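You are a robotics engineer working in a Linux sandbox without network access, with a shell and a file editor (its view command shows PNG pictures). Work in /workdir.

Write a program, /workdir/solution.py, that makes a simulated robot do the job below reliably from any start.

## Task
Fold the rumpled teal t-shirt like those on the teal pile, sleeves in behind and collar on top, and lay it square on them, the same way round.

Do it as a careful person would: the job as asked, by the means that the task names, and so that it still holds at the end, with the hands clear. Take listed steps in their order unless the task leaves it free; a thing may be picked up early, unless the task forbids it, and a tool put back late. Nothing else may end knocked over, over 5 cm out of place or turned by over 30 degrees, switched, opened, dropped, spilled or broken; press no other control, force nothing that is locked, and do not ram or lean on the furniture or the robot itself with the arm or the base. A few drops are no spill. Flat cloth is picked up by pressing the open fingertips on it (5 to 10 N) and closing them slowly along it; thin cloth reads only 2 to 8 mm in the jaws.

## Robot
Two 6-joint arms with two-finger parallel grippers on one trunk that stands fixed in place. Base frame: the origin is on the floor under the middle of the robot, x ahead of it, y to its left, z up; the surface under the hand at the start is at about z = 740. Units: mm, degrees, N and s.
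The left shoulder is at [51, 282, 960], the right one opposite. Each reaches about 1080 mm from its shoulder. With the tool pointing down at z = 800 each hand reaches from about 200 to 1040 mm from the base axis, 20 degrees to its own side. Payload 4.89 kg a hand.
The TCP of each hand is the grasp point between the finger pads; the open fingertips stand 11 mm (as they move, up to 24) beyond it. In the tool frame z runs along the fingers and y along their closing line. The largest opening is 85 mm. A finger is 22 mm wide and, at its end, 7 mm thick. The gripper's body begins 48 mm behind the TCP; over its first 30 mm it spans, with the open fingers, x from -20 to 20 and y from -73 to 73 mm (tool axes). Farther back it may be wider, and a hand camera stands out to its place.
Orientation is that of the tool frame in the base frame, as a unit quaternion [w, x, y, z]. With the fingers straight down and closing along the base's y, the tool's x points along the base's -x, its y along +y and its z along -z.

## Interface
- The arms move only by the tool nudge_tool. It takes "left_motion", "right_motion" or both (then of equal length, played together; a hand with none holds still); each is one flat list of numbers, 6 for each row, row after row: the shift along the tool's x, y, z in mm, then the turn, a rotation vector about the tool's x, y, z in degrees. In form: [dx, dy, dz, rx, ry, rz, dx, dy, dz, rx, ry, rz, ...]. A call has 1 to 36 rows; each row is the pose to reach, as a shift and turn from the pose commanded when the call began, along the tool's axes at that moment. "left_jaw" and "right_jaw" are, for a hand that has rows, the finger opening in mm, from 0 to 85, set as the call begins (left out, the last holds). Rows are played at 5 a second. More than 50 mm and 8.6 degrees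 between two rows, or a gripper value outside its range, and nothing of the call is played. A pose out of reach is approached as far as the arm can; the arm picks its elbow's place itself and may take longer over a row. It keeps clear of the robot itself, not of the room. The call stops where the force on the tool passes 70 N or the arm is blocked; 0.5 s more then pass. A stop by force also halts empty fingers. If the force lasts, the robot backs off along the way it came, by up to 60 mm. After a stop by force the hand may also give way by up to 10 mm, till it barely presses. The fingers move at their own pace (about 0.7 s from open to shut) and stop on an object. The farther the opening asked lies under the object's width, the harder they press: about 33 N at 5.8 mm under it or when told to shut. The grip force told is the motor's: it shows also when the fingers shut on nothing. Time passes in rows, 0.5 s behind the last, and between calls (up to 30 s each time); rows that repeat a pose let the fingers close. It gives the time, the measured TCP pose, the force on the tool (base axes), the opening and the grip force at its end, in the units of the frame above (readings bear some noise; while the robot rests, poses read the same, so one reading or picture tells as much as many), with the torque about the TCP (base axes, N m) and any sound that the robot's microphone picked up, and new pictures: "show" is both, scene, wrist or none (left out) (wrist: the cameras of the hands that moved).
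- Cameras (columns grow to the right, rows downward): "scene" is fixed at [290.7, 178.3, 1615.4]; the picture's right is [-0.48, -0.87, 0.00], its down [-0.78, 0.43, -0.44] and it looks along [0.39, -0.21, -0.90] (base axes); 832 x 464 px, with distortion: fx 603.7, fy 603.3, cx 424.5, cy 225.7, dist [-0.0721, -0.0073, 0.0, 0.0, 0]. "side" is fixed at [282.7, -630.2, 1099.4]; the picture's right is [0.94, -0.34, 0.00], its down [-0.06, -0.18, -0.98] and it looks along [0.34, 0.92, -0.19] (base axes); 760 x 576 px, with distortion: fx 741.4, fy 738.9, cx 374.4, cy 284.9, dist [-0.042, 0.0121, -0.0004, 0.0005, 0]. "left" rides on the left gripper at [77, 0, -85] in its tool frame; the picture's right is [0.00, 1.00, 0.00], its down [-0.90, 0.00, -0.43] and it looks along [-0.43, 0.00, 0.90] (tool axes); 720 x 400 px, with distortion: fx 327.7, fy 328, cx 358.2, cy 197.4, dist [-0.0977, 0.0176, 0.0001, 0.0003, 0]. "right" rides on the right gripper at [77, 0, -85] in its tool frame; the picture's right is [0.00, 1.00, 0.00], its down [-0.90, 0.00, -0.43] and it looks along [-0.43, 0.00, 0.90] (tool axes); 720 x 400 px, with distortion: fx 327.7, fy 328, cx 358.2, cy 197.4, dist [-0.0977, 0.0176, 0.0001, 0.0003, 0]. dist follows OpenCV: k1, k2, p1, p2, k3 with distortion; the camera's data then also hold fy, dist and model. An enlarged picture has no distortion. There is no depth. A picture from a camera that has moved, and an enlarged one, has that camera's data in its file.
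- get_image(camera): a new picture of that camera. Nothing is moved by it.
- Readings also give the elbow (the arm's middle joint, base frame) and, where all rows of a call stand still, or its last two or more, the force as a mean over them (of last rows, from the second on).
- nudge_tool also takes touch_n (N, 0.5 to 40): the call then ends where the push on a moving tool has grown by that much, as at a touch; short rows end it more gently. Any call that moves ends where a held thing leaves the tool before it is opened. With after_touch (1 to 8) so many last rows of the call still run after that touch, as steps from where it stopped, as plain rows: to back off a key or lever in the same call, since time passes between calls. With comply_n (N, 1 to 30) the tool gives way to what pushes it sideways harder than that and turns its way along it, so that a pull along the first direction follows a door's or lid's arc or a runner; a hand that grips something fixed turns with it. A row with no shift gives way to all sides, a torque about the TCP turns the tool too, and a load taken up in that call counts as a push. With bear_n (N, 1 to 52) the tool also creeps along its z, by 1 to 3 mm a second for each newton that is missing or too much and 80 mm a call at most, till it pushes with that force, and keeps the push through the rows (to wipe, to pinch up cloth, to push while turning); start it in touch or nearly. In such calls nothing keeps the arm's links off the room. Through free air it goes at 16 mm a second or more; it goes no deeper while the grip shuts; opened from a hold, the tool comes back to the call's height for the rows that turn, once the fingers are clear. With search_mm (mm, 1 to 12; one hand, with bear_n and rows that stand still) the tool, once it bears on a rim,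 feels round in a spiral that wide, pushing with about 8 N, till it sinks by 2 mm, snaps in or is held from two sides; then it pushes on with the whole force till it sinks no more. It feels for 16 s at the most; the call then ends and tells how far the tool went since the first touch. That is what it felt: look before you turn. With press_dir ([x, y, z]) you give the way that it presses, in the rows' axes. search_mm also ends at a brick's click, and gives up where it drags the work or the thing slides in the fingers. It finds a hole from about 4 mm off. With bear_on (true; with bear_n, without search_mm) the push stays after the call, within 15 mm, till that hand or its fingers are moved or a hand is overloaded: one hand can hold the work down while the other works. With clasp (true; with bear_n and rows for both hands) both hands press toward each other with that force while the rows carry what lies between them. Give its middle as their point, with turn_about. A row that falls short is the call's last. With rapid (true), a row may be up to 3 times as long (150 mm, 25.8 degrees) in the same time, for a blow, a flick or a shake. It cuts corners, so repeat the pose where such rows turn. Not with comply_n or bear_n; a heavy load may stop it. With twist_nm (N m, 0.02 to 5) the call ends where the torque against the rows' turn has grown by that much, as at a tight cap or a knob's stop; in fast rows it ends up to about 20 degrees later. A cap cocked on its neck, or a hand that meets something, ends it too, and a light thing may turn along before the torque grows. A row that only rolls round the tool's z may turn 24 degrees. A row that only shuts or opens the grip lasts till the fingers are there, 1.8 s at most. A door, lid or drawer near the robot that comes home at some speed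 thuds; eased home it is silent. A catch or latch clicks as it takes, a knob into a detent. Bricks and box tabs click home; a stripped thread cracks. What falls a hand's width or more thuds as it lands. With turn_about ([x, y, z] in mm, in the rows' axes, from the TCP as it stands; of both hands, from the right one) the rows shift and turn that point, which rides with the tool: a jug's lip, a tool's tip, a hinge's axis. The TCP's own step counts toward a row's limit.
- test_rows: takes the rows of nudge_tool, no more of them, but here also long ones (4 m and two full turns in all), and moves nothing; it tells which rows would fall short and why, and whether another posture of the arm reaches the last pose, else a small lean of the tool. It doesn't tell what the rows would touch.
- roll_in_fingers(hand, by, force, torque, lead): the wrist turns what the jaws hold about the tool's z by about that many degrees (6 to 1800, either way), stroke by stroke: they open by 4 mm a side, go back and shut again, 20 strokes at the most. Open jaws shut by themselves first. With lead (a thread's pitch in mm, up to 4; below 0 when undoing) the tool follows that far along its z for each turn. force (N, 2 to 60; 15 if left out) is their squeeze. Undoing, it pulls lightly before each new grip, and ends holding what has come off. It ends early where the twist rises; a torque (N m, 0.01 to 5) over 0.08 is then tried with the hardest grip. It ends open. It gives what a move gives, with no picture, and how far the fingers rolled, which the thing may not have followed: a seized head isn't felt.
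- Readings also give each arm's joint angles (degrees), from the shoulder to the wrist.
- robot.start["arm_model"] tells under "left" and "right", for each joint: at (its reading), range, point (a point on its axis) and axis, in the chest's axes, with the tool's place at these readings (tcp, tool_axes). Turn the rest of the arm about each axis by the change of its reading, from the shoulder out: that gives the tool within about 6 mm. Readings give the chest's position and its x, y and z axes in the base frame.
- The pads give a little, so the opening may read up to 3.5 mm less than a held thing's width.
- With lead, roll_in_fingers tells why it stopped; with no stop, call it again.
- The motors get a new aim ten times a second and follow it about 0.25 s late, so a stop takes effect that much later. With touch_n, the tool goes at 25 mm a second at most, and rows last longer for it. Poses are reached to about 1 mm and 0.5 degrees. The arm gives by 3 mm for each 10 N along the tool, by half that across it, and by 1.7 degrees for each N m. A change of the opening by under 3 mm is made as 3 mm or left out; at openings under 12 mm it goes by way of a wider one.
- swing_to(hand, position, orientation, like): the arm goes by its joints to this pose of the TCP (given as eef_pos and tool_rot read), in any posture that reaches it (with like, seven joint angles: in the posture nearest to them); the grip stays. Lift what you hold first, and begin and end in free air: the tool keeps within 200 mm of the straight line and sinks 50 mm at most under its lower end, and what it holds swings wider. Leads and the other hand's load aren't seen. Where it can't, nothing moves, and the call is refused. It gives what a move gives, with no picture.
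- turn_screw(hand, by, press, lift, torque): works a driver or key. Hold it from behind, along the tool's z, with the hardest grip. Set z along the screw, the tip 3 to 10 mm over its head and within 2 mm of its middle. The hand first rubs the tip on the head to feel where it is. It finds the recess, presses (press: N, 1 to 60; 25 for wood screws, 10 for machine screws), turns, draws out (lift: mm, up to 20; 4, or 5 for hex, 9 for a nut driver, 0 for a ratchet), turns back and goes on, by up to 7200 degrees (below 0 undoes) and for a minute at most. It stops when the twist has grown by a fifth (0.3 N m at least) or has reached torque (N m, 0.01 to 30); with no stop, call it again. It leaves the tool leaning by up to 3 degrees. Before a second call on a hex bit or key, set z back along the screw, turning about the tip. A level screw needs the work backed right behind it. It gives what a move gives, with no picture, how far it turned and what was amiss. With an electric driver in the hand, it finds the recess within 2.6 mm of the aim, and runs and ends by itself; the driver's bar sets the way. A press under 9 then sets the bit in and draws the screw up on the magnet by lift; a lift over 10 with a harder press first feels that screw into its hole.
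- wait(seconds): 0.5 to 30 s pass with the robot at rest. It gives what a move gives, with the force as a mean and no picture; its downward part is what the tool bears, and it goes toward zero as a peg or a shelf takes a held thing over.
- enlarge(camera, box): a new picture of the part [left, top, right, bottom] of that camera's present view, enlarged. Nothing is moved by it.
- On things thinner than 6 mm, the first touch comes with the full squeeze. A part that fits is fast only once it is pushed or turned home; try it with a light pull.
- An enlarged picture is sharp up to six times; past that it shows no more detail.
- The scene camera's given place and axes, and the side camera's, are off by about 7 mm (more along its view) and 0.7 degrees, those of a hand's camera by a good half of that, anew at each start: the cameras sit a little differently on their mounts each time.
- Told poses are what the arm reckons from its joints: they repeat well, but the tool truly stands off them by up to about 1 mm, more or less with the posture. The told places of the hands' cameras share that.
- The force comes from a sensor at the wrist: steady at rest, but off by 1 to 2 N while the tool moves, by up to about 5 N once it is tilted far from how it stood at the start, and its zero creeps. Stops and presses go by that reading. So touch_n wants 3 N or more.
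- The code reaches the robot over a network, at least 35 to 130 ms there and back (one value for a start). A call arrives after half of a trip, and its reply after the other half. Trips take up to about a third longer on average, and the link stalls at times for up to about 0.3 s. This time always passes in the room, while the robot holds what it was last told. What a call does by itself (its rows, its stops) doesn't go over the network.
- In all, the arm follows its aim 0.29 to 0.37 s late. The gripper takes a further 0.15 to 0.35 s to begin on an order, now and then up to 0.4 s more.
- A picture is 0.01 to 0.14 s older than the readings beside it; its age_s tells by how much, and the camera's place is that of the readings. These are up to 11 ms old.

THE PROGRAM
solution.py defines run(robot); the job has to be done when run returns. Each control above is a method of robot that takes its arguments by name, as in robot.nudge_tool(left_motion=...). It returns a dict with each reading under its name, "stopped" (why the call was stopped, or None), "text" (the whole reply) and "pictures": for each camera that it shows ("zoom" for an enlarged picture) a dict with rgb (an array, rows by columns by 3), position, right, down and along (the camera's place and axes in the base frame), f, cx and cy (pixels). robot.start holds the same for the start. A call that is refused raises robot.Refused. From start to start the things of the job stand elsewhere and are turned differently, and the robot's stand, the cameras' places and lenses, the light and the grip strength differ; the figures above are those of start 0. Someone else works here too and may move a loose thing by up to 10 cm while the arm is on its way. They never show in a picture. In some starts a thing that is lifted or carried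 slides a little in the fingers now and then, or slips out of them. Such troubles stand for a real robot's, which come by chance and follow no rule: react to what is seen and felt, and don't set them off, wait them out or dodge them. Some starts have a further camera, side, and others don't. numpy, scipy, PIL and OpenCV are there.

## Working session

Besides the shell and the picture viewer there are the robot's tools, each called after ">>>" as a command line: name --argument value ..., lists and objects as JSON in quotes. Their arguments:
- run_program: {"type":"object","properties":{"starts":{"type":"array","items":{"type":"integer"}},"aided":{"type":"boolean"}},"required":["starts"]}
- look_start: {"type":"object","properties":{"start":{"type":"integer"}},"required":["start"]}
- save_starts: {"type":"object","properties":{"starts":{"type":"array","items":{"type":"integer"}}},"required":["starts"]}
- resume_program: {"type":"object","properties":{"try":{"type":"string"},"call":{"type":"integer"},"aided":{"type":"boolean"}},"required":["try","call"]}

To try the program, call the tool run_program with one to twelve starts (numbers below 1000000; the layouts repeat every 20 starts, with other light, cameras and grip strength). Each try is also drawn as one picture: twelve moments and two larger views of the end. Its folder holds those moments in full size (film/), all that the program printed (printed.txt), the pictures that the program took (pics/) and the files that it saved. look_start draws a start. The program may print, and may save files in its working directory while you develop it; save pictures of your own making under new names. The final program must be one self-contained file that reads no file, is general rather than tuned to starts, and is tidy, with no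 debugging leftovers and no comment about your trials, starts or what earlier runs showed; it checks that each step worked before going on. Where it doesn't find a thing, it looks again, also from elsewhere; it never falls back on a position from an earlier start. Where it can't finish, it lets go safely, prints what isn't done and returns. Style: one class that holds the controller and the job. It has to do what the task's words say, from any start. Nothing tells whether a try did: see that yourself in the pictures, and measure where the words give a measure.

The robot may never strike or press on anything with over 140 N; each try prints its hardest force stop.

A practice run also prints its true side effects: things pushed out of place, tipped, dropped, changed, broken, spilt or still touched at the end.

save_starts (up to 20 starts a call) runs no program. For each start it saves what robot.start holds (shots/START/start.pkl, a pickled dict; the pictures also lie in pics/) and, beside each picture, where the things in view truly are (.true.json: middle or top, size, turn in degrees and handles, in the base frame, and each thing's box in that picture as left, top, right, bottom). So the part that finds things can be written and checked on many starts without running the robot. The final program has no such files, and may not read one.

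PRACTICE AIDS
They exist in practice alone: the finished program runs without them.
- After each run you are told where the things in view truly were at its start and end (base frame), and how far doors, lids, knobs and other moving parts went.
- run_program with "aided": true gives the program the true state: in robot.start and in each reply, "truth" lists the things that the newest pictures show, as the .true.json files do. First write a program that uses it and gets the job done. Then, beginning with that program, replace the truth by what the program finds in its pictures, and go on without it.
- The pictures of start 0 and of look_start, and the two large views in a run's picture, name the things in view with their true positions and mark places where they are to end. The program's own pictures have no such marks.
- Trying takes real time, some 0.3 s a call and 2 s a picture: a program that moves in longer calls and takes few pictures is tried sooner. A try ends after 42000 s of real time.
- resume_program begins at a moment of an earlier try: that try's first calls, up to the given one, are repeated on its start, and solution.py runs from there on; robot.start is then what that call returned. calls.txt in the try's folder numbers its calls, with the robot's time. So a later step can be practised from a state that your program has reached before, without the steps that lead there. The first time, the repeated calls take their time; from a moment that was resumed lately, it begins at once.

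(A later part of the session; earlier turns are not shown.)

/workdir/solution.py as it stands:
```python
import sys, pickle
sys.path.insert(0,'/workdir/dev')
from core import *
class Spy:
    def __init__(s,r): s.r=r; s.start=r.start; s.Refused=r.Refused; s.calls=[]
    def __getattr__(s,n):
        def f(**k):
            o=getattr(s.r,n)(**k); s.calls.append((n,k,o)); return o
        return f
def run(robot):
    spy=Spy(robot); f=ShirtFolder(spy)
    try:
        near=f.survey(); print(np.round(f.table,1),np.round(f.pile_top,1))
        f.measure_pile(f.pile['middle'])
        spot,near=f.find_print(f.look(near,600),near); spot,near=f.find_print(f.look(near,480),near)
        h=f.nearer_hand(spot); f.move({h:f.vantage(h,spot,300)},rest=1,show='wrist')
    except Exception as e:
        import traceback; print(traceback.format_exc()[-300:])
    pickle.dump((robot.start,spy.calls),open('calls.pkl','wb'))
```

View /workdir/view/a.png

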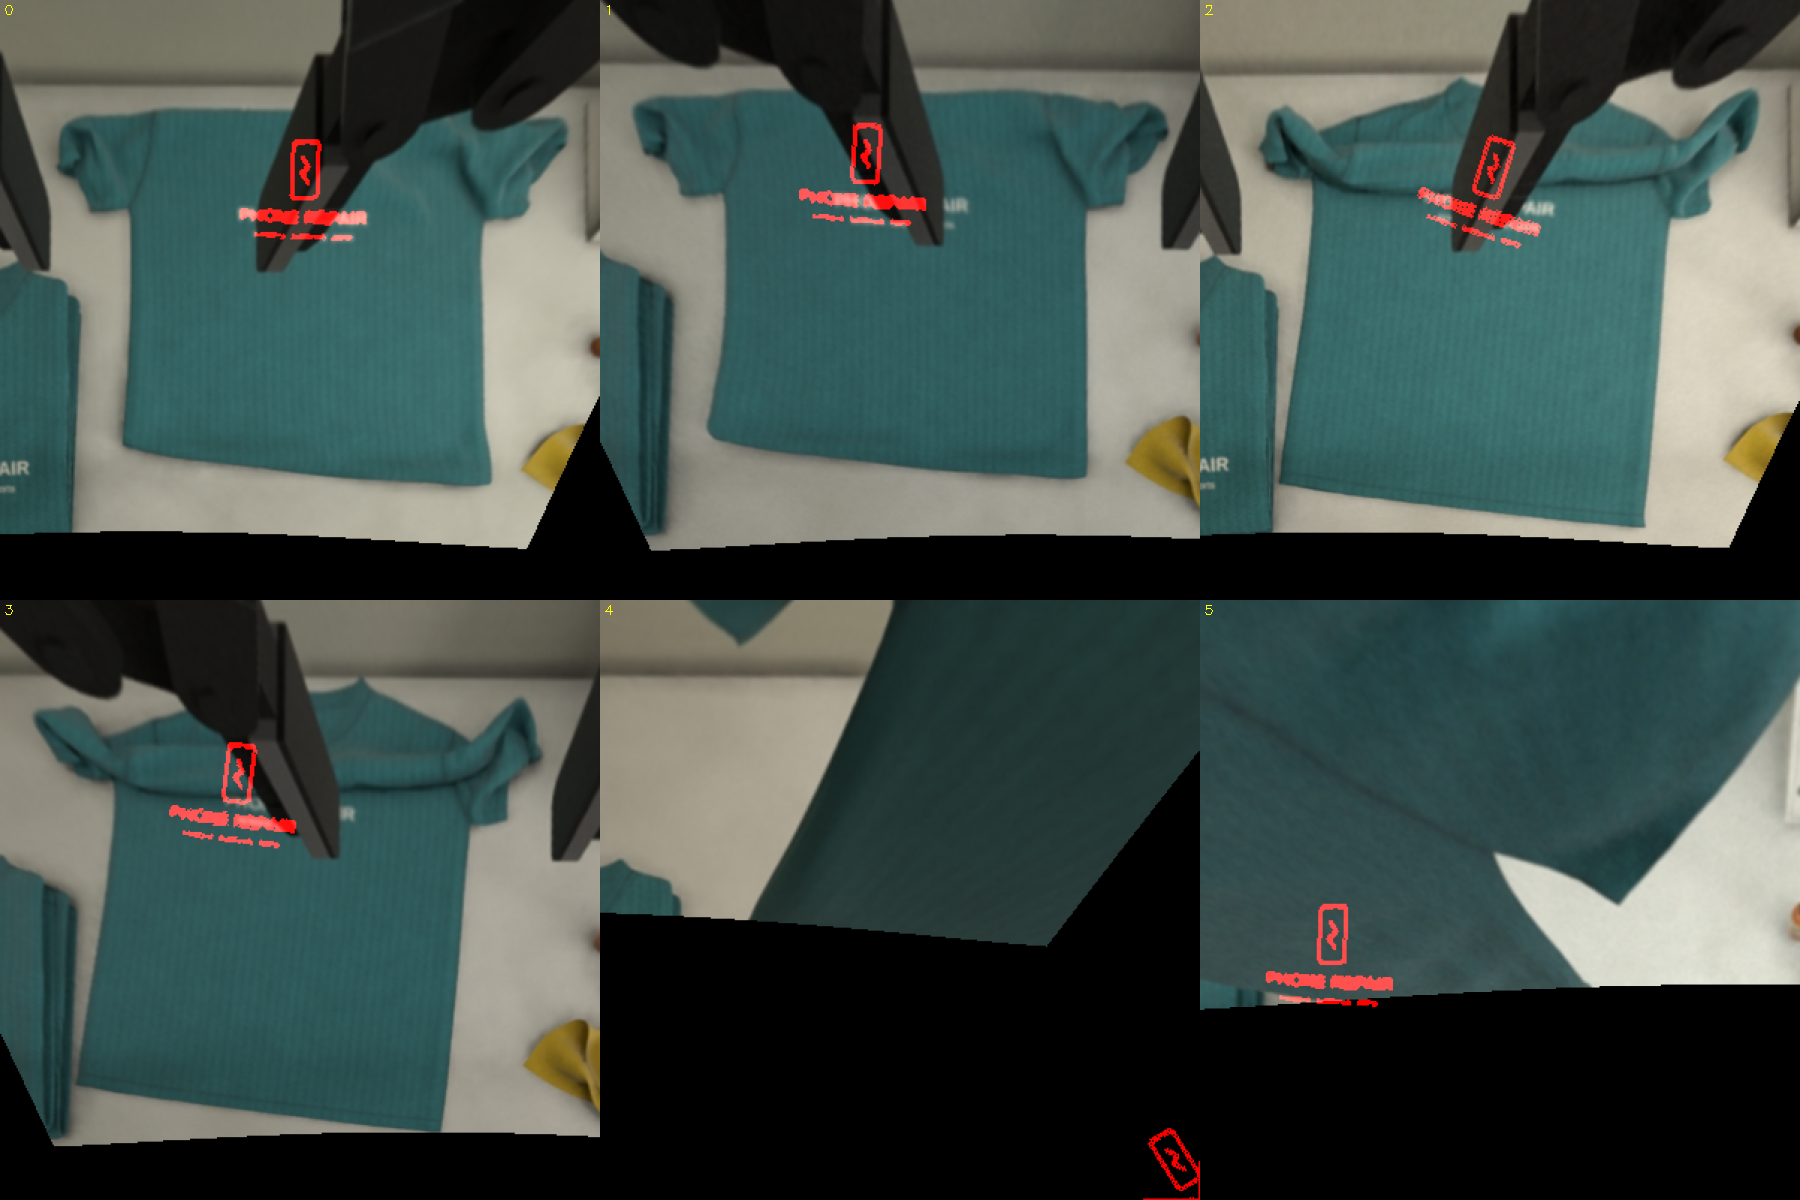

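```bash
cd /workdir; ls; wc -l dev/*.py solution.py; cat dev/core.py | head -520
```

```text
dev
pics
runs
shots
solution.py
start0
tools
view
   87 dev/batch1.py
  723 dev/core.py
   76 dev/lib0.py
   88 dev/mock.py
   27 dev/mock0.py
    8 dev/replay.py
   19 solution.py
 1028 total
"""Folds a rumpled t-shirt like those on a pile and lays it on them.

The shirt is picked up by its print, spread out by its hem corners, folded in half
by its shoulders, and then laid on the pile so that both sides turn in behind.

Places on the table are complex numbers, x + iy in the base frame, and headings are
unit complex numbers. Heights count from the table top. A hand's stop is a tuple
(place, height, facing, lean): its camera looks along facing, its jaws close across
that, and its fingers lean from the plumb line toward lean by abs(lean) degrees.
"""
import cv2
import numpy as np
from scipy import ndimage
from scipy.spatial.transform import Rotation

HANDS = ('left', 'right')
SIDE = {'left': 1, 'right': -1}
OTHER = {'left': 'right', 'right': 'left'}

# The arms.
ROW_TIME = 0.2
TOOL_LENGTH, WRIST_OFFSET, WRIST_LINK = 242, 134, 100
STRETCH_LIMIT = 792
ROLL_LIMIT = 160
FINGERS_DOWN = Rotation.from_euler('y', 180, degrees=True)
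GIVE = 0.3                      # mm for each newton along the tool

# The pictures.
PIXEL = 2                       # mm, in views from above
CAMERA = (77, 0, -85)           # in the tool frame
FINGER_ROW = 234                # the fingers fill a hand's picture below this row
VIEW_MIDDLE = 13                # degrees from the tool's axis to the middle of the rest

# The shirt.
SHOULDER_GRIP = 190             # from the middle line
HEM_TO_GRIP = 623
GRIP_TO_COLLAR = 62
WHOLE_HEM = 380                 # two grips this far apart are both near hem corners
OPENING = 40

# Ways of the hands, as (distance along the heading, height).
TRAIL = ((-230, 720), (-190, 630), (110, 340), (290, 140))
LAY_CORNER = ((-220, 560), (-150, 470), (100, 255), (240, 130))
LAY_TOP = ((-120, 720), (-20, 635), (350, 330), (370, 90))


def unit(vector):
    return np.exp(1j * np.angle(vector))


def turn(degrees):
    return np.exp(1j * np.radians(degrees))


def tool_axes(yaw, lean):
    """The orientation of a hand that is turned by yaw degrees and then leant."""
    return (Rotation.from_rotvec(np.stack([lean.imag, -lean.real, 0 * yaw], -1), degrees=True)
            * Rotation.from_rotvec(np.stack([0 * yaw, 0 * yaw, yaw], -1), degrees=True) * FINGERS_DOWN)


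def toward(direction, wanted):
    """A direction or its opposite, whichever lies nearer to the one wanted."""
    return direction if (wanted / direction).real >= 0 else -direction


def rectangle(back, front, half_width):
    """Points round a rectangle that lies along the real axis."""
    return np.array([along + 1j * across for along in np.linspace(back, front, 4)
                     for across in np.linspace(-half_width, half_width, 4)])


def grid(origin, heading, half_length, half_width):
    """The places of a view's pixels; its rows follow each other along the heading."""
    along = np.arange(-half_length, half_length + 1, PIXEL)
    across = np.arange(-half_width, half_width + 1, PIXEL)
    return origin + heading * (along[:, None] + 1j * across)


def disc(diameter):
    size = 2 * int(diameter / PIXEL / 2) + 1
    return cv2.getStructuringElement(cv2.MORPH_ELLIPSE, (size, size))


def morph(mask, operation, diameter):
    return cv2.morphologyEx(mask.astype(np.uint8), operation, disc(diameter)) > 0


def patches(mask, least_area):
    """The connected parts of a mask, the largest first."""
    labels, _ = ndimage.label(mask)
    areas = np.bincount(labels.ravel())[1:] * PIXEL ** 2
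    return [labels == index + 1 for index in np.argsort(-areas) if areas[index] >= least_area]


class ShirtFolder:
    """The controller of both arms, and the job."""

    def __init__(self, robot):
        self.robot = robot
        self.reading = robot.start
        self.shoulder = {hand: complex(*robot.start['arm_model'][hand]['point'][0][:2]) for hand in HANDS}
        self.shoulder_z = robot.start['chest position'][2]
        self.table = 740.0
        self.pile = None
        self.pile_top = 40.0
        self.floor_plan = grid(700, 1, 600, 1100)
        self.clearance = None
        self.work_side = None
        self.eye = None
        self.eye_error = 0

    # ------------------------------------------------------------------ arms

    def stop_of(self, hand):
        """The stop at which a hand stands."""
        x, y, z = self.reading[hand + '_eef_pos']
        axes = self.axes_of(hand)
        fingers = axes.apply([0, 0, 1])
        lean = np.degrees(np.arccos(np.clip(-fingers[2], -1, 1))) * unit(complex(*fingers[:2]))
        upright = Rotation.from_rotvec([-lean.imag, lean.real, 0], degrees=True) * axes
        return complex(x, y), z - self.table, complex(*upright.apply([-1, 0, 0])[:2]), lean

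    def axes_of(self, hand):
        return Rotation.from_quat(np.roll(self.reading[hand + '_tool_rot'], -1))

    def stretch(self, hand, place, height, lean):
        """How far from its shoulder the forearm has to end."""
        tilt = np.radians(abs(lean))
        level, down = np.sin(tilt) * unit(lean), np.cos(tilt)
        wrist = place - TOOL_LENGTH * level - self.shoulder[hand]
        rise = self.table + height + TOOL_LENGTH * down - self.shoulder_z
        out = np.sqrt(np.maximum(abs(wrist) ** 2 - WRIST_OFFSET ** 2, 1))
        ahead = (level / unit(wrist / (out - 1j * SIDE[hand] * WRIST_OFFSET))).real
        link = WRIST_LINK / np.hypot(ahead, down)
        return np.hypot(out - link * down, rise - link * ahead)

    def outward(self, hand, place):
        return unit(place - self.shoulder[hand])

    def trace(self, hand, stops, at):
        """Positions and orientations along stops; the hand leans outward where it must."""
        keys = []
        for place, height, facing, lean in stops:
            outward = self.outward(hand, place)
            roll = np.clip(np.angle(facing / outward, deg=True), -ROLL_LIMIT, ROLL_LIMIT)
            keys.append((place, height, np.angle(outward, deg=True) + roll, lean))
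        place, height, yaw, lean = (np.interp(at, np.arange(len(keys)), column) for column in zip(*keys))
        leans = lean[:, None] + np.arange(100) * self.outward(hand, place)[:, None]
        stretch = self.stretch(hand, place[:, None], height[:, None], leans)
        lean = leans[np.arange(len(at)), np.maximum(stretch, STRETCH_LIMIT).argmin(1)]
        return np.c_[place.real, place.imag, self.table + height], tool_axes(yaw, lean)

    def send(self, rows, jaws=None, **options):
        """Plays rows. A lost grip or a blocked arm is a RuntimeError."""
        for hand, motion in rows.items():
            options[hand + '_motion'] = np.round(motion, 2).ravel().tolist()
        for hand, opening in (jaws or {}).items():
            options[hand + '_jaw'] = opening
        self.reading = self.robot.nudge_tool(**options)
        if self.reading['stopped'] and 'touch_n' not in options:
            raise RuntimeError(self.reading['stopped'])
        return list(self.reading.get('pictures', {}).values())

    def move(self, *stages, speed=550, ramp=0.0, rest=0, **options):
        """Takes the hands through stages, each a dict of stops, and returns any pictures."""
        stops = {hand: [self.stop_of(hand)] for hand in HANDS if any(hand in stage for stage in stages)}
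        for stage in stages:
            for hand, way in stops.items():
                way.append(stage.get(hand, way[-1]))
        fine = np.linspace(0, len(stages), 16 * len(stages) + 1)
        seconds = np.full(len(fine) - 1, 1e-4)
        for hand, way in stops.items():
            positions, axes = self.trace(hand, way, fine)
            turned = np.degrees((axes[:-1].inv() * axes[1:]).magnitude())
            seconds = np.max([seconds, np.linalg.norm(np.diff(positions, axis=0), axis=1) / speed, turned / 90], 0)
        clock = np.r_[0, np.cumsum(seconds)]
        pace = np.ones(int(np.ceil(clock[-1] / ROW_TIME)))
        pace = np.convolve(pace, np.ones(1 + round(ramp / ROW_TIME)))
        at = np.interp(np.cumsum(np.r_[pace, np.zeros(rest)]) / pace.sum() * clock[-1], clock, fine)
        for first in range(0, len(at), 36):
            rows = {}
            for hand, way in stops.items():
                positions, axes = self.trace(hand, way, at[first:first + 36])
                undo = self.axes_of(hand).inv()
                rows[hand] = np.c_[undo.apply(positions - self.reading[hand + '_eef_pos']),
                                   (undo * axes).as_rotvec(degrees=True)]
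            pictures = self.send(rows, rapid=True, **options)
        return pictures

    def shift(self, shifts, stay=0, **options):
        """Shifts hands by (across the table, up) from where they were told to be."""
        rows = {}
        for hand, (level, up) in shifts.items():
            row = np.r_[self.axes_of(hand).inv().apply([level.real, level.imag, up]), 0, 0, 0]
            rows[hand] = [row] * (1 + stay)
        return self.send(rows, **options)

    def push(self, hand):
        return self.reading[hand + '_contact_force'][2]

    def parking(self, hand):
        return self.shoulder[hand] + 330 - 60j * SIDE[hand], 420, 1, 0

    def nearer_hand(self, place):
        return min(HANDS, key=lambda hand: abs(place - self.shoulder[hand]))

    def feel_height(self, place, guess):
        """The height of a surface, by a light touch of the shut fingers."""
        hand = self.nearer_hand(place)
        facing = self.outward(hand, place)
        self.move({hand: (place, 200, facing, 0), OTHER[hand]: self.parking(OTHER[hand])},
                  {hand: (place, guess + 65, facing, 0)}, jaws={hand: 0})
        down = self.axes_of(hand).inv().apply([0, 0, -4])
        self.send({hand: [np.r_[down * step, 0, 0, 0] for step in range(1, 20)]}, touch_n=4)
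        if not self.reading['stopped']:
            raise RuntimeError('no surface was felt where one was seen')
        _, height, _, lean = self.stop_of(hand)
        self.move({hand: (place, 200, facing, 0)})
        return height - self.tip_depth(0, lean)

    @staticmethod
    def tip_depth(opening, lean):
        """How far the fingertips end below the grasp point."""
        tilt = np.radians(abs(lean))
        return np.interp(opening, (20, 40, 60, 85), (24, 22.6, 18.8, 11)) * np.cos(tilt) + 11 * np.sin(tilt)

    def pinch_stop(self, hand, place, facing, opening):
        """The stop with both fingertips on the table, which leans only about their line."""
        outward = self.outward(hand, place)
        for facing in (facing, unit(toward(facing, outward) + outward), outward):
            leans = np.arange(0, 36, 2) * toward(facing, outward)
            fits = self.stretch(hand, place, 25, leans) < STRETCH_LIMIT - 4
            if fits.any():
                lean = leans[fits.argmax()]
                return place, self.tip_depth(opening, lean), facing, lean
        raise RuntimeError('the shirt lies out of reach')

    def pinch(self, grips, opening=OPENING, clear=70, force=8):
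        """Presses open fingertips on the cloth at each (place, facing) and shuts them."""
        stops = {hand: self.pinch_stop(hand, *grip, opening) for hand, grip in grips.items()}
        self.move({hand: (place, height + clear, facing, lean) for hand, (place, height, facing, lean) in stops.items()},
                  jaws=dict.fromkeys(stops, opening))
        unloaded = {hand: self.push(hand) for hand in stops}
        self.move(stops, speed=200, ramp=0.2)
        for _ in range(3):
            missing = {hand: force - (self.push(hand) - unloaded[hand]) for hand in stops}
            shifts = {hand: (0, -GIVE * lack) for hand, lack in missing.items() if not -8 < lack < 3.5}
            if not shifts:
                break
            self.shift(shifts)
        shifts = dict.fromkeys(stops, (0, 0))
        if len(stops) == 2:
            # Jaws that shut along the line between the hands would stretch the cloth.
            for hand, (place, _, facing, _) in stops.items():
                inward = unit(stops[OTHER[hand]][0] - place)
                if abs((inward / facing).imag) > 0.7:
                    shifts[hand] = (inward * opening * 0.3, 0)
        self.shift(shifts, stay=int(any(level for level, _ in shifts.values())), jaws=dict.fromkeys(stops, 0))

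    def check_grip(self, *hands):
        for hand in hands:
            if self.reading[hand + '_grip_width'] < 0.3:
                raise RuntimeError(f'the {hand} hand holds no cloth')

    def release(self, *hands, opening=45):
        """Opens the jaws and draws the fingers back along their own length."""
        self.send({hand: [[0] * 6, [0, 0, -25, 0, 0, 0], [0, 0, -70, 0, 0, 0]] for hand in hands},
                  jaws=dict.fromkeys(hands, opening))

    def hoist(self, goal, via=0.5):
        """Stages that lift two hands to their goal, turning the line between them."""
        start = {hand: self.stop_of(hand) for hand in HANDS}
        middles, spans, angles = [], [], []
        for stops in (start, goal):
            line = stops['left'][0] - stops['right'][0]
            middles.append(stops['right'][0] + line / 2)
            spans.append(np.hypot(abs(line), stops['left'][1] - stops['right'][1]))
            angles.append(np.angle(line / 1j, deg=True))
        stages = []
        for part in np.linspace(0, 1, 9)[1:]:
            risen = min(1, part / via * (2 - part / via)) if part < via else 1
            moved = part ** 2 * (3 - 2 * part)
            middle, span, angle = (pair[0] + (pair[1] - pair[0]) * moved for pair in (middles, spans, angles))
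            heights = {hand: start[hand][1] + (goal[hand][1] - start[hand][1]) * risen for hand in HANDS}
            half = np.sqrt(span ** 2 - (heights['left'] - heights['right']) ** 2) / 2
            stage = {}
            for hand in HANDS:
                rolls = [np.angle(stops[hand][2] / self.outward(hand, stops[hand][0]), deg=True) for stops in (start, goal)]
                place = middle + SIDE[hand] * half * 1j * turn(angle)
                facing = self.outward(hand, place) * turn(rolls[0] + (rolls[1] - rolls[0]) * moved)
                stage[hand] = (place, heights[hand], facing, start[hand][3] + (goal[hand][3] - start[hand][3]) * moved)
            stages.append(stage)
        return stages

    def held_span(self):
        return np.linalg.norm(np.subtract(self.reading['left_eef_pos'], self.reading['right_eef_pos']))

    def overreach(self, hand, place, height):
        """By how much a place is too far for a hand, or too near the robot."""
        distance = abs(place - self.shoulder[hand])
        if height == 0:
            far = distance - 880
        else:
            far = np.hypot(distance, self.table + height - self.shoulder_z) - 1010
        return np.maximum(np.maximum(far, 0), np.maximum(330 - distance, 330 - place.real))

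    # ---------------------------------------------------------------- seeing

    def vantage(self, hand, target, height, facing=None):
        """The stop from which a hand's camera, at that height, sees a target most steeply."""
        outward = self.outward(hand, target)
        facing = outward if facing is None else facing
        for lean in np.arange(0, 43, 3) * outward:
            axes = tool_axes(np.angle(facing, deg=True), lean)
            sight = axes.apply([-np.tan(np.radians(VIEW_MIDDLE)), 0, 1])
            x, y, above = sight * height / sight[2] - axes.apply(CAMERA)
            stop = target + complex(x, y), above, facing, lean
            if self.stretch(hand, stop[0], above, lean) < STRETCH_LIMIT:
                break
        return stop

    def look(self, target, facing=None, height=620):
        """A picture from above, by the hand nearest the pile, with both hands empty."""
        stop = self.vantage(self.eye, target, height, facing)
        self.move({self.eye: stop, OTHER[self.eye]: self.parking(OTHER[self.eye])}, rest=2)
        picture = dict(self.robot.get_image(camera=self.eye)['pictures'][self.eye])
        error = self.eye_error * stop[2]
        picture['position'] = np.subtract(picture['position'], [error.real, error.imag, 0])
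        return [picture]

    def top_view(self, pictures, places, height):
        """The colours at places of a level plane, from the steepest picture; black if unseen."""
        view = np.zeros(places.shape + (3,), np.float32)
        steepest = np.zeros(places.shape, np.float32)
        for picture in pictures:
            rays = (np.dstack([places.real, places.imag, np.full(places.shape, self.table + height)])
                    - picture['position']).astype(np.float32)
            depth = np.maximum(rays @ np.float32(picture['along']), 1)
            x, y = rays @ np.float32(picture['right']) / depth, rays @ np.float32(picture['down']) / depth
            square = np.minimum(x * x + y * y, 3)
            lens = 1 + picture['dist'][0] * square + picture['dist'][1] * square ** 2
            column = picture['f'] * x * lens + picture['cx']
            row = picture['fy'] * y * lens + picture['cy']
            steepness = -rays[..., 2] / np.linalg.norm(rays, axis=2)
            better = ((column > 1) & (column < picture['rgb'].shape[1] - 2) & (row > 1) & (row < FINGER_ROW)
                      & (steepness > steepest))
            colours = cv2.GaussianBlur(picture['rgb'], (0, 0), 0.7)
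            view[better] = cv2.remap(colours, np.float32(column), np.float32(row), cv2.INTER_LINEAR)[better]
            steepest[better] = steepness[better]
        return view

    @staticmethod
    def cloth_and_ink(view):
        """Where a view shows teal cloth, and how strongly that is printed on."""
        red, green, blue = np.moveaxis(view + 4, 2, 0)
        teal = morph((green > 1.3 * red) & (blue > 1.2 * red) & (blue < 1.13 * green), cv2.MORPH_OPEN, 4)
        if not teal.any():
            return teal, np.zeros(teal.shape, np.float32)
        cloth = morph(teal, cv2.MORPH_CLOSE, 16)
        holes = ndimage.binary_fill_holes(cloth) & ~cloth
        cloth |= holes & ~morph(morph(holes, cv2.MORPH_OPEN, 28), cv2.MORPH_DILATE, 12)
        ink = (red - np.median(red[teal] / green[teal]) * green) / np.median(green[teal])
        return cloth, np.float32(np.clip((ink - 0.15) / 0.4, 0, 1) * morph(cloth, cv2.MORPH_ERODE, 12))

    def on_pile(self, places, margin):
        local = (places - self.pile['middle']) / self.pile['heading']
        return ((abs(local.real) < self.pile['length'] / 2 + margin)
                & (abs(local.imag) < self.pile['width'] / 2 + margin))

    def see_shirt(self, pictures, places, height=3):
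        """The masks of the loose shirt and of its print."""
        cloth, ink = self.cloth_and_ink(self.top_view(pictures, places, height))
        found = patches(morph(cloth & ~self.on_pile(places, 15), cv2.MORPH_OPEN, 8), 2000)
        if not found:
            raise RuntimeError('the shirt is not where it was looked for')
        return found[0], ink * found[0]

    @staticmethod
    def box(points):
        """Middle, direction, length and width of the least rectangle round points."""
        middle, sides, angle = cv2.minAreaRect(np.float32(np.c_[points.real, points.imag]))
        return complex(*middle), turn(angle if sides[0] > sides[1] else angle + 90), max(sides), min(sides)

    def measure_pile(self, near):
        """Notes the pile's place, size and heading, and the print on it."""
        for _ in range(2):
            pictures = self.look(near, self.pile and self.pile['heading'])
            places = grid(near, 1, 330, 330)
            cloth, ink = self.cloth_and_ink(self.top_view(pictures, places, self.pile_top - 10))
            found = patches(morph(cloth, cv2.MORPH_OPEN, 8), 40000)
            if not found:
                raise RuntimeError('the pile is not where it was seen')
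            cloth = min(found, key=lambda patch: abs(places[patch].mean() - near))
            middle, heading, length, width = self.box(places[cloth])
            settled, near = abs(middle - near) < 20, middle
            if settled:
                break
        # The print's lines of text lie square to the heading, and its logo toward the collar.
        printed = (ink > 0.3) & cloth
        marks, weights = places[printed] - middle, ink[printed]

        def profile(direction):
            counts = np.histogram((marks / direction).real, np.arange(-200, 201), weights=weights)[0]
            return ndimage.gaussian_filter1d(counts, 1.5)

        heading = max(heading * turn(np.arange(-6, 6.1, 0.25)), key=lambda direction: (profile(direction) ** 2).sum())
        text = ndimage.gaussian_filter1d(profile(heading), 8).argmax() - 200
        if sum(np.percentile((marks / heading).real, (2, 98))) < 2 * text:
            heading, text = -heading, -text
        local = marks / heading
        across = np.percentile(local.imag[abs(local.real - text) < 15], (1, 99)).mean()
        lettering = middle + heading * complex(text, across)
        stamp = self.cloth_and_ink(self.top_view(pictures, grid(lettering, heading, 140, 140), self.pile_top))[1]
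        self.pile = dict(middle=middle, heading=heading, length=length, width=width, lettering=lettering,
                         stamp=stamp * (abs(grid(-40, 1, 140, 140)) < 125))

    def match_print(self, places, ink, spread=30):
        """Place and heading of the print's lettering in a view, and how well it matches."""
        ink = cv2.GaussianBlur(ink, (0, 0), 1.3)
        stamp = cv2.GaussianBlur(np.float32(self.pile['stamp']), (0, 0), 1.3)
        half = len(stamp) // 2
        padded = np.pad(ink, half)

        def match(angle):
            turned = cv2.warpAffine(stamp, cv2.getRotationMatrix2D((half, half), angle, 1), stamp.shape)
            overlap = cv2.matchTemplate(padded, turned, cv2.TM_CCORR)
            row, column = np.unravel_index(overlap.argmax(), overlap.shape)
            seen = padded[row:row + len(stamp), column:column + len(stamp)]
            return overlap.max() / (np.linalg.norm(turned) * np.linalg.norm(seen) + 1e-6), angle, places[row, column]

        angle = max(map(match, np.arange(-spread, spread + 1, 3.0)))[1]
        score, angle, place = max(map(match, angle + np.arange(-2, 2.1, 0.5)))
        return place, unit(places[1, 0] - places[0, 0]) * turn(angle), score

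    def find_corner(self, pictures, near, direction):
        """The shirt's farthest point in a direction, and the way from there into the cloth."""
        places = grid(near, 1, 400, 400)
        points = places[self.see_shirt(pictures, places)[0]]
        extent = (points / direction).real
        tip = points[extent > extent.max() - 3].mean()
        return tip, unit(points[abs(points - tip) < 60].mean() - tip)

    # ------------------------------------------------------------- the table

    def survey(self):
        """Finds the pile, the shirt and the free part of the table; returns the shirt's place."""
        start = {hand: self.stop_of(hand)[0] for hand in HANDS}
        pictures = []
        for ahead, lean in ((300, 0), (500, 20), (560, 38)):
            pictures += self.move({hand: (complex(min(ahead, place.real), place.imag), 600, 1, lean)
                                   for hand, place in start.items()}, rest=2, show='wrist')
        places = self.floor_plan
        view = self.top_view(pictures, places, 10)
        found = patches(morph(self.cloth_and_ink(view)[0], cv2.MORPH_OPEN, 30), 20000)[:2]
        if len(found) < 2:
            raise RuntimeError('the shirt and the pile were not both found')
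        heap, pile = sorted(found, key=lambda patch: patch.sum() / np.prod(self.box(places[patch])[2:]))
        shirt = places[heap].mean()
        self.eye = self.nearer_hand(places[pile].mean())
        self.measure_pile(places[pile].mean())
        self.map_table(self.top_view(pictures, places, 0), heap)
        bare = (self.clearance > 60) & ~morph(heap, cv2.MORPH_DILATE, 200)
        self.table += self.feel_height(places[bare][abs(places[bare] - shirt).argmin()], 0)
        self.pile_top = self.feel_height(self.pile['middle'] - 100 * self.pile['heading'], self.pile_top + 20)
        self.adjust_eye()
        return shirt

    def adjust_eye(self):
        """Finds how far the camera's pictures lie off, from two views of the pile's print."""
        self.measure_pile(self.pile['middle'])
        heading = self.pile['heading']
        sideways = -1j * self.work_side * heading
        places = grid(self.pile['lettering'], heading, 160, 160)
        ink = self.cloth_and_ink(self.top_view(self.look(self.pile['middle'], sideways), places, self.pile_top))[1]
        lettering, _, score = self.match_print(places, ink, spread=3)
        if score > 0.7:
            self.eye_error = (lettering - self.pile['lettering']) / (sideways - heading)
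            self.pile['middle'] -= self.eye_error * heading

    def map_table(self, view, heap):
        """Notes how far each place lies inside the bare table beside the pile."""
        places = self.floor_plan
        colour = np.log(cv2.GaussianBlur(view, (0, 0), 1.5) + 4)
        around = morph(heap, cv2.MORPH_DILATE, 50)
        change = colour - np.median(colour[morph(around, cv2.MORPH_DILATE, 50) & ~around], 0)
        shade = change.mean(2)
        bare = (np.ptp(change, axis=2) < 0.15) & (shade > -0.6) & (ndimage.morphological_gradient(shade, 5) < 0.15)
        local = (places - self.pile['middle']) / self.pile['heading']
        self.work_side = np.sign(local[heap].mean().imag)
        beside = (local.real < 400) & (local.imag * self.work_side > self.pile['width'] / 2)
        free = morph(morph((bare | around) & beside, cv2.MORPH_CLOSE, 10), cv2.MORPH_OPEN, 160)
        free = ndimage.binary_fill_holes(patches(free, 0)[0])
        self.clearance = PIXEL * (ndimage.distance_transform_edt(free) - ndimage.distance_transform_edt(~free))

    def plan(self, cloth, reaches, heading, spread):
        """Origin and heading at which points of cloth lie on free table and the hands reach
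        their (hand, point, height); height 0 stands for a pinch."""
        corner = self.floor_plan[0, 0]
        origins = self.floor_plan[::8, ::8][self.clearance[::8, ::8] > -40]
        best = (np.inf,)
        for angle in range(-spread, spread + 1, 10):
            direction = heading * turn(angle)
            cells = (origins[:, None] + direction * cloth - corner) / PIXEL
            room = ndimage.map_coordinates(self.clearance, [cells.real, cells.imag], order=0, cval=-200)
            cost = (np.maximum(30 - room, 0) ** 2).mean(1) * 4 - np.minimum(room.min(1), 100) + 3 * abs(angle)
            for hand, point, height in reaches:
                cost += self.overreach(hand, origins + direction * point, height) ** 2
            best = min(best, (cost.min(), angle, cost.argmin()))
        return origins[best[2]], heading * turn(best[1])

    def abreast(self, origin, heading, way, span, inward=False):
        """Stages that take two hands along a way, side by side and within their reach."""
        across = 1j * heading * np.sign(heading.real)
        stages = []
        for along, height in way:
            places = {hand: origin + heading * along + SIDE[hand] * across * span / 2 for hand in HANDS}
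            back = max(np.hypot(abs(place - self.shoulder[hand]), self.table + height - self.shoulder_z) - 1045
                       for hand, place in places.items())
            stages.append({hand: (place - 1.15 * max(back, 0) * across / 1j, height,
                                  -SIDE[hand] * across if inward else across / 1j, 0)
```

```bash
cd /workdir; cat dev/mock.py; cat solution.py; cat dev/replay.py
```

```text
"""Kinematic stand-in with a flat-picture renderer: catches program errors, reach and clearance trouble."""
import sys,pickle,json,numpy as np,cv2
from scipy.spatial.transform import Rotation as Rot
H=('left','right'); BASE={'left':np.array([60.,420,960]),'right':np.array([60.,-420,960])}; SG={'left':-1,'right':1}
PILES={k:(650+386j,1) for k in (0,5,7,8,9,18,19)}
PILES.update({2:(450+386j,1),4:(550+386j,1),10:(800+386j,1),14:(800+436j,1),15:(800+436j,1),16:(700+436j,1),17:(750+436j,1),13:(750+486j,1),6:(700+536j,1),3:(750+586j,1),11:(750+586j,1),1:(600+736j,1),12:(850-250j,np.exp(-.25j*np.pi))})
def links(h,p,R):
    z=R[:,2]; W=p-242*z; d=W-BASE[h]; r=np.hypot(d[0],d[1])
    psi=np.arctan2(d[1],d[0])-SG[h]*np.arcsin(min(1,134/r)); n=np.array([-np.sin(psi),np.cos(psi),0]); u=np.array([np.cos(psi),np.sin(psi),0])
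    a5=np.cross(z,n); a5/=np.linalg.norm(a5); W2=W-100*a5; W1=W2-SG[h]*134*n; v=W1-BASE[h]; D=np.linalg.norm(v)
    al=np.arctan2(v[2],v@u)+np.arccos(np.clip((425**2+D*D-392**2)/(2*425*D),-1,1)); E=BASE[h]+425*(np.cos(al)*u+np.array([0,0,np.sin(al)]))
    i=SG[h]*138*n; cam=p+R@[77,0,-85]
    roll=np.degrees(np.arctan2(a5@R[:,1],-a5@R[:,0]))
    return dict(reach=D,roll=roll,caps=[(BASE[h]+i,E+i,55),(E+i,E,55),(E,W1,45),(W1-SG[h]*15*n,W2,46),(W2,W,46),(W+0*z,p-75*z,45),(p-63*z-45*R[:,1],p-63*z+45*R[:,1],20),(p-100*z,cam,22),(p-48*z,p+15*z,10)])
def pts(L): return np.array([np.r_[a+(b-a)*t,r] for a,b,r in L['caps'] for t in np.linspace(0,1,7)])
TEAL=(55,105,103)
SHIRT=np.array([0+246j,430+240j,400+285j,545+345j,625+238j,685+80j,668+40j]); SHIRT=np.r_[SHIRT,np.conj(SHIRT[::-1])]
class Mock:
    Refused=ValueError
    def __init__(s,k):
        s.k=k; s.start=pickle.load(open(f'/workdir/shots/{k}/start.pkl','rb')); s.d={a:b for a,b in s.start.items() if a!='pictures'}; s.d['t']=0
        s.P,s.E=PILES[k]; s.warn={}; s.stage=''; s.pics=[]
        T=[t for t in json.load(open(f'/workdir/shots/{k}/pics/000_scene.true.json'))['things'] if t['name']=='teal t-shirt'][0]
        c=complex(*T['centre'][:2]); s.draw([c+np.exp(1j*np.arange(9)*.7)*np.array([130,100,140,110,150,100,140,120,135])],(c+20*s.E,s.E))
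        s.cmd={h:s.pose(h) for h in H}
    def px(s,p): q=(np.asarray(p)-s.P)/s.E; return np.stack([(q.imag+1500)/2,(q.real+900)/2],-1)
    def poly(s,p,c): cv2.fillPoly(s.tex,[np.int32(np.round(s.px(p)*16))],c,cv2.LINE_AA,4)
    def rect(s,o,e,a0,a1,b0,b1,c): s.poly(o+e*np.array([a0+1j*b0,a1+1j*b0,a1+1j*b1,a0+1j*b1]),c)
    def stamp(s,o,e):
        W=(205,205,195)
        for b in np.linspace(-86,86,16): s.rect(o,e,-10,10,b-3,b+3,W)
        for b in np.linspace(-66,66,16): s.rect(o,e,-38,-32,b-2,b+2,W)
        s.rect(o,e,25,105,-22,22,W); s.rect(o,e,29,101,-18,18,TEAL); s.rect(o,e,45,85,-3,3,(200,180,60))
    def draw(s,polys,stamp=None):
        s.tex=np.full((900,1100,3),30,np.uint8); R=lambda *a:s.rect(s.P,s.E,*a)
        R(-250,900,-1290,700,(170,165,155)); R(-190,-30,-1000,-745,(170,140,30)); R(0,110,-1020,-835,(150,60,40)); R(230,420,-1250,-830,(90,90,90))
        for p in polys: s.poly(p,TEAL)
        if stamp: s.stamp(*stamp)
        s.low=s.tex; s.tex=np.zeros_like(s.low)
        s.poly(s.P+s.E*np.array([-182+141j,158+141j,182+80j,168,182-80j,158-141j,-182-141j]),TEAL); s.stamp(s.P-85*s.E,s.E); s.top=s.tex
    def pose(s,h):
        q=s.d[h+'_tool_rot']; return np.array(s.d[h+'_eef_pos'],float),Rot.from_quat([*q[1:],q[0]]).as_matrix()
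    def picture(s,h):
        p,R=s.pose(h); c=dict(position=p+R@[77,0,-85],right=R@[0,1,0],down=R@[-.903,0,-.43],along=R@[-.43,0,.903],f=328.,fy=328.,cx=358.,cy=197.,dist=[0,0,0,0,0])
        v,u=np.mgrid[:400,:720]; ray=((u-358)/328)[...,None]*c['right']+((v-197)/328)[...,None]*c['down']+c['along']; out=[]
        for z,tex in ((742,s.low),(777,s.top)):
            t=(z-c['position'][2])/np.minimum(ray[...,2],-1e-3); q=np.float32(s.px(c['position'][0]+t*ray[...,0]+1j*(c['position'][1]+t*ray[...,1])))
            out.append(cv2.remap(tex,q[...,0],q[...,1],cv2.INTER_LINEAR))
        c['rgb']=np.where(out[1][...,1:2]>60,out[1],out[0]); s.pics.append(c); return c
    def note(s,what,v):
        key=(s.stage,what); s.warn[key]=max(s.warn.get(key,0),round(float(v)))
    def check(s,poses):
        Q={}
        for h in H:
            L=links(h,*poses[h]); Q[h]=q=pts(L)
            if L['reach']>812: s.note(h+' reach',L['reach']-812)
            if L['reach']<200: s.note(h+' near',200-L['reach'])
            if abs(L['roll'])>172: s.note(h+' roll',abs(L['roll']))
            loc=(q[:,0]+1j*q[:,1]-s.P)/s.E
            for nm,v in (('wall',(loc.imag+q[:,3]).max()-234),('backwall',(loc.real+q[:,3]).max()-465),('table',(745-q[:-7,2]+q[:-7,3])[loc.real[:-7]>-280].max(initial=-1)),
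                 ('clutter',np.minimum.reduce([-820-loc.imag+q[:,3],loc.real+q[:,3]+10,np.where(loc.real+q[:,3]>220,1020,880)-q[:,2]+q[:,3]]).max())):
                if v>0: s.note(h+' '+nm,v)
        g=(np.linalg.norm(Q['left'][:,None,:3]-Q['right'][None,:,:3],axis=2)-Q['left'][:,None,3]-Q['right'][None,:,3]).min()
        if g<30: s.note('arms close',30-g)
    def nudge_tool(s,**k):
        rows={h:np.reshape(k[h+'_motion'],(-1,6)) for h in H if h+'_motion' in k}; n=len(next(iter(rows.values()))); assert 1<=n<=36 and all(len(r)==n for r in rows.values())
        m=3 if k.get('rapid') else 1; cur=dict(s.cmd); s.d['stopped']=None
        for i in range(n):
            for h,r in rows.items():
                p0,R0=s.cmd[h]; p=p0+R0@r[i,:3]; R=R0@Rot.from_rotvec(r[i,3:],degrees=True).as_matrix()
                if np.linalg.norm(p-cur[h][0])>50*m or np.degrees(Rot.from_matrix(cur[h][1].T@R).magnitude())>8.6*m: s.note('ROW TOO LONG',np.degrees(Rot.from_matrix(cur[h][1].T@R).magnitude()))
                cur[h]=(p,R)
                if 'touch_n' in k:
                    q=(complex(*p[:2])-s.P)/s.E; z=803 if abs(q.real)<180 and abs(q.imag)<140 else 764
                    if p[2]<z: p[2]=z; s.d['stopped']='touch'
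            s.check(cur)
            if s.d['stopped']: break
        s.cmd=cur; s.d['t']+=n*.2+.65
        for h in rows:
            p,R=cur[h]; q=Rot.from_matrix(R).as_quat(); s.d[h+'_eef_pos']=p.round(1).tolist(); s.d[h+'_tool_rot']=[q[3],*q[:3]]
            s.d[h+'_contact_force']=[0,0,8 if p[2]<770 else 0]
            if h+'_jaw' in k:
                if k[h+'_jaw']==0: s.d['t']+=1.6/len(rows)
                s.d[h+'_grip_width']=max(k[h+'_jaw'],2)
        s.before_picture()
        return dict(s.d,pictures={h:s.picture(h) for h in rows} if k.get('show') else {})
    def before_picture(s): pass
    def get_image(s,camera): s.before_picture(); return {'pictures':{camera:s.picture(camera)}}
import sys, pickle
sys.path.insert(0,'/workdir/dev')
from core import *
class Spy:
    def __init__(s,r): s.r=r; s.start=r.start; s.Refused=r.Refused; s.calls=[]
    def __getattr__(s,n):
        def f(**k):
            o=getattr(s.r,n)(**k); s.calls.append((n,k,o)); return o
        return f
def run(robot):
    spy=Spy(robot); f=ShirtFolder(spy)
    try:
        near=f.survey(); print(np.round(f.table,1),np.round(f.pile_top,1))
        f.measure_pile(f.pile['middle'])
        spot,near=f.find_print(f.look(near,600),near); spot,near=f.find_print(f.look(near,480),near)
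        h=f.nearer_hand(spot); f.move({h:f.vantage(h,spot,300)},rest=1,show='wrist')
    except Exception as e:
        import traceback; print(traceback.format_exc()[-300:])
    pickle.dump((robot.start,spy.calls),open('calls.pkl','wb'))
import pickle
class Replay:
    Refused=ValueError
    def __init__(s,path): s.start,s.calls=pickle.load(open(path,'rb')); s.i=0
    def __getattr__(s,n):
        def f(**k):
            c=s.calls[s.i]; s.i+=1; assert c[0]==n,(c[0],n,s.i); return c[2]
        return f
```

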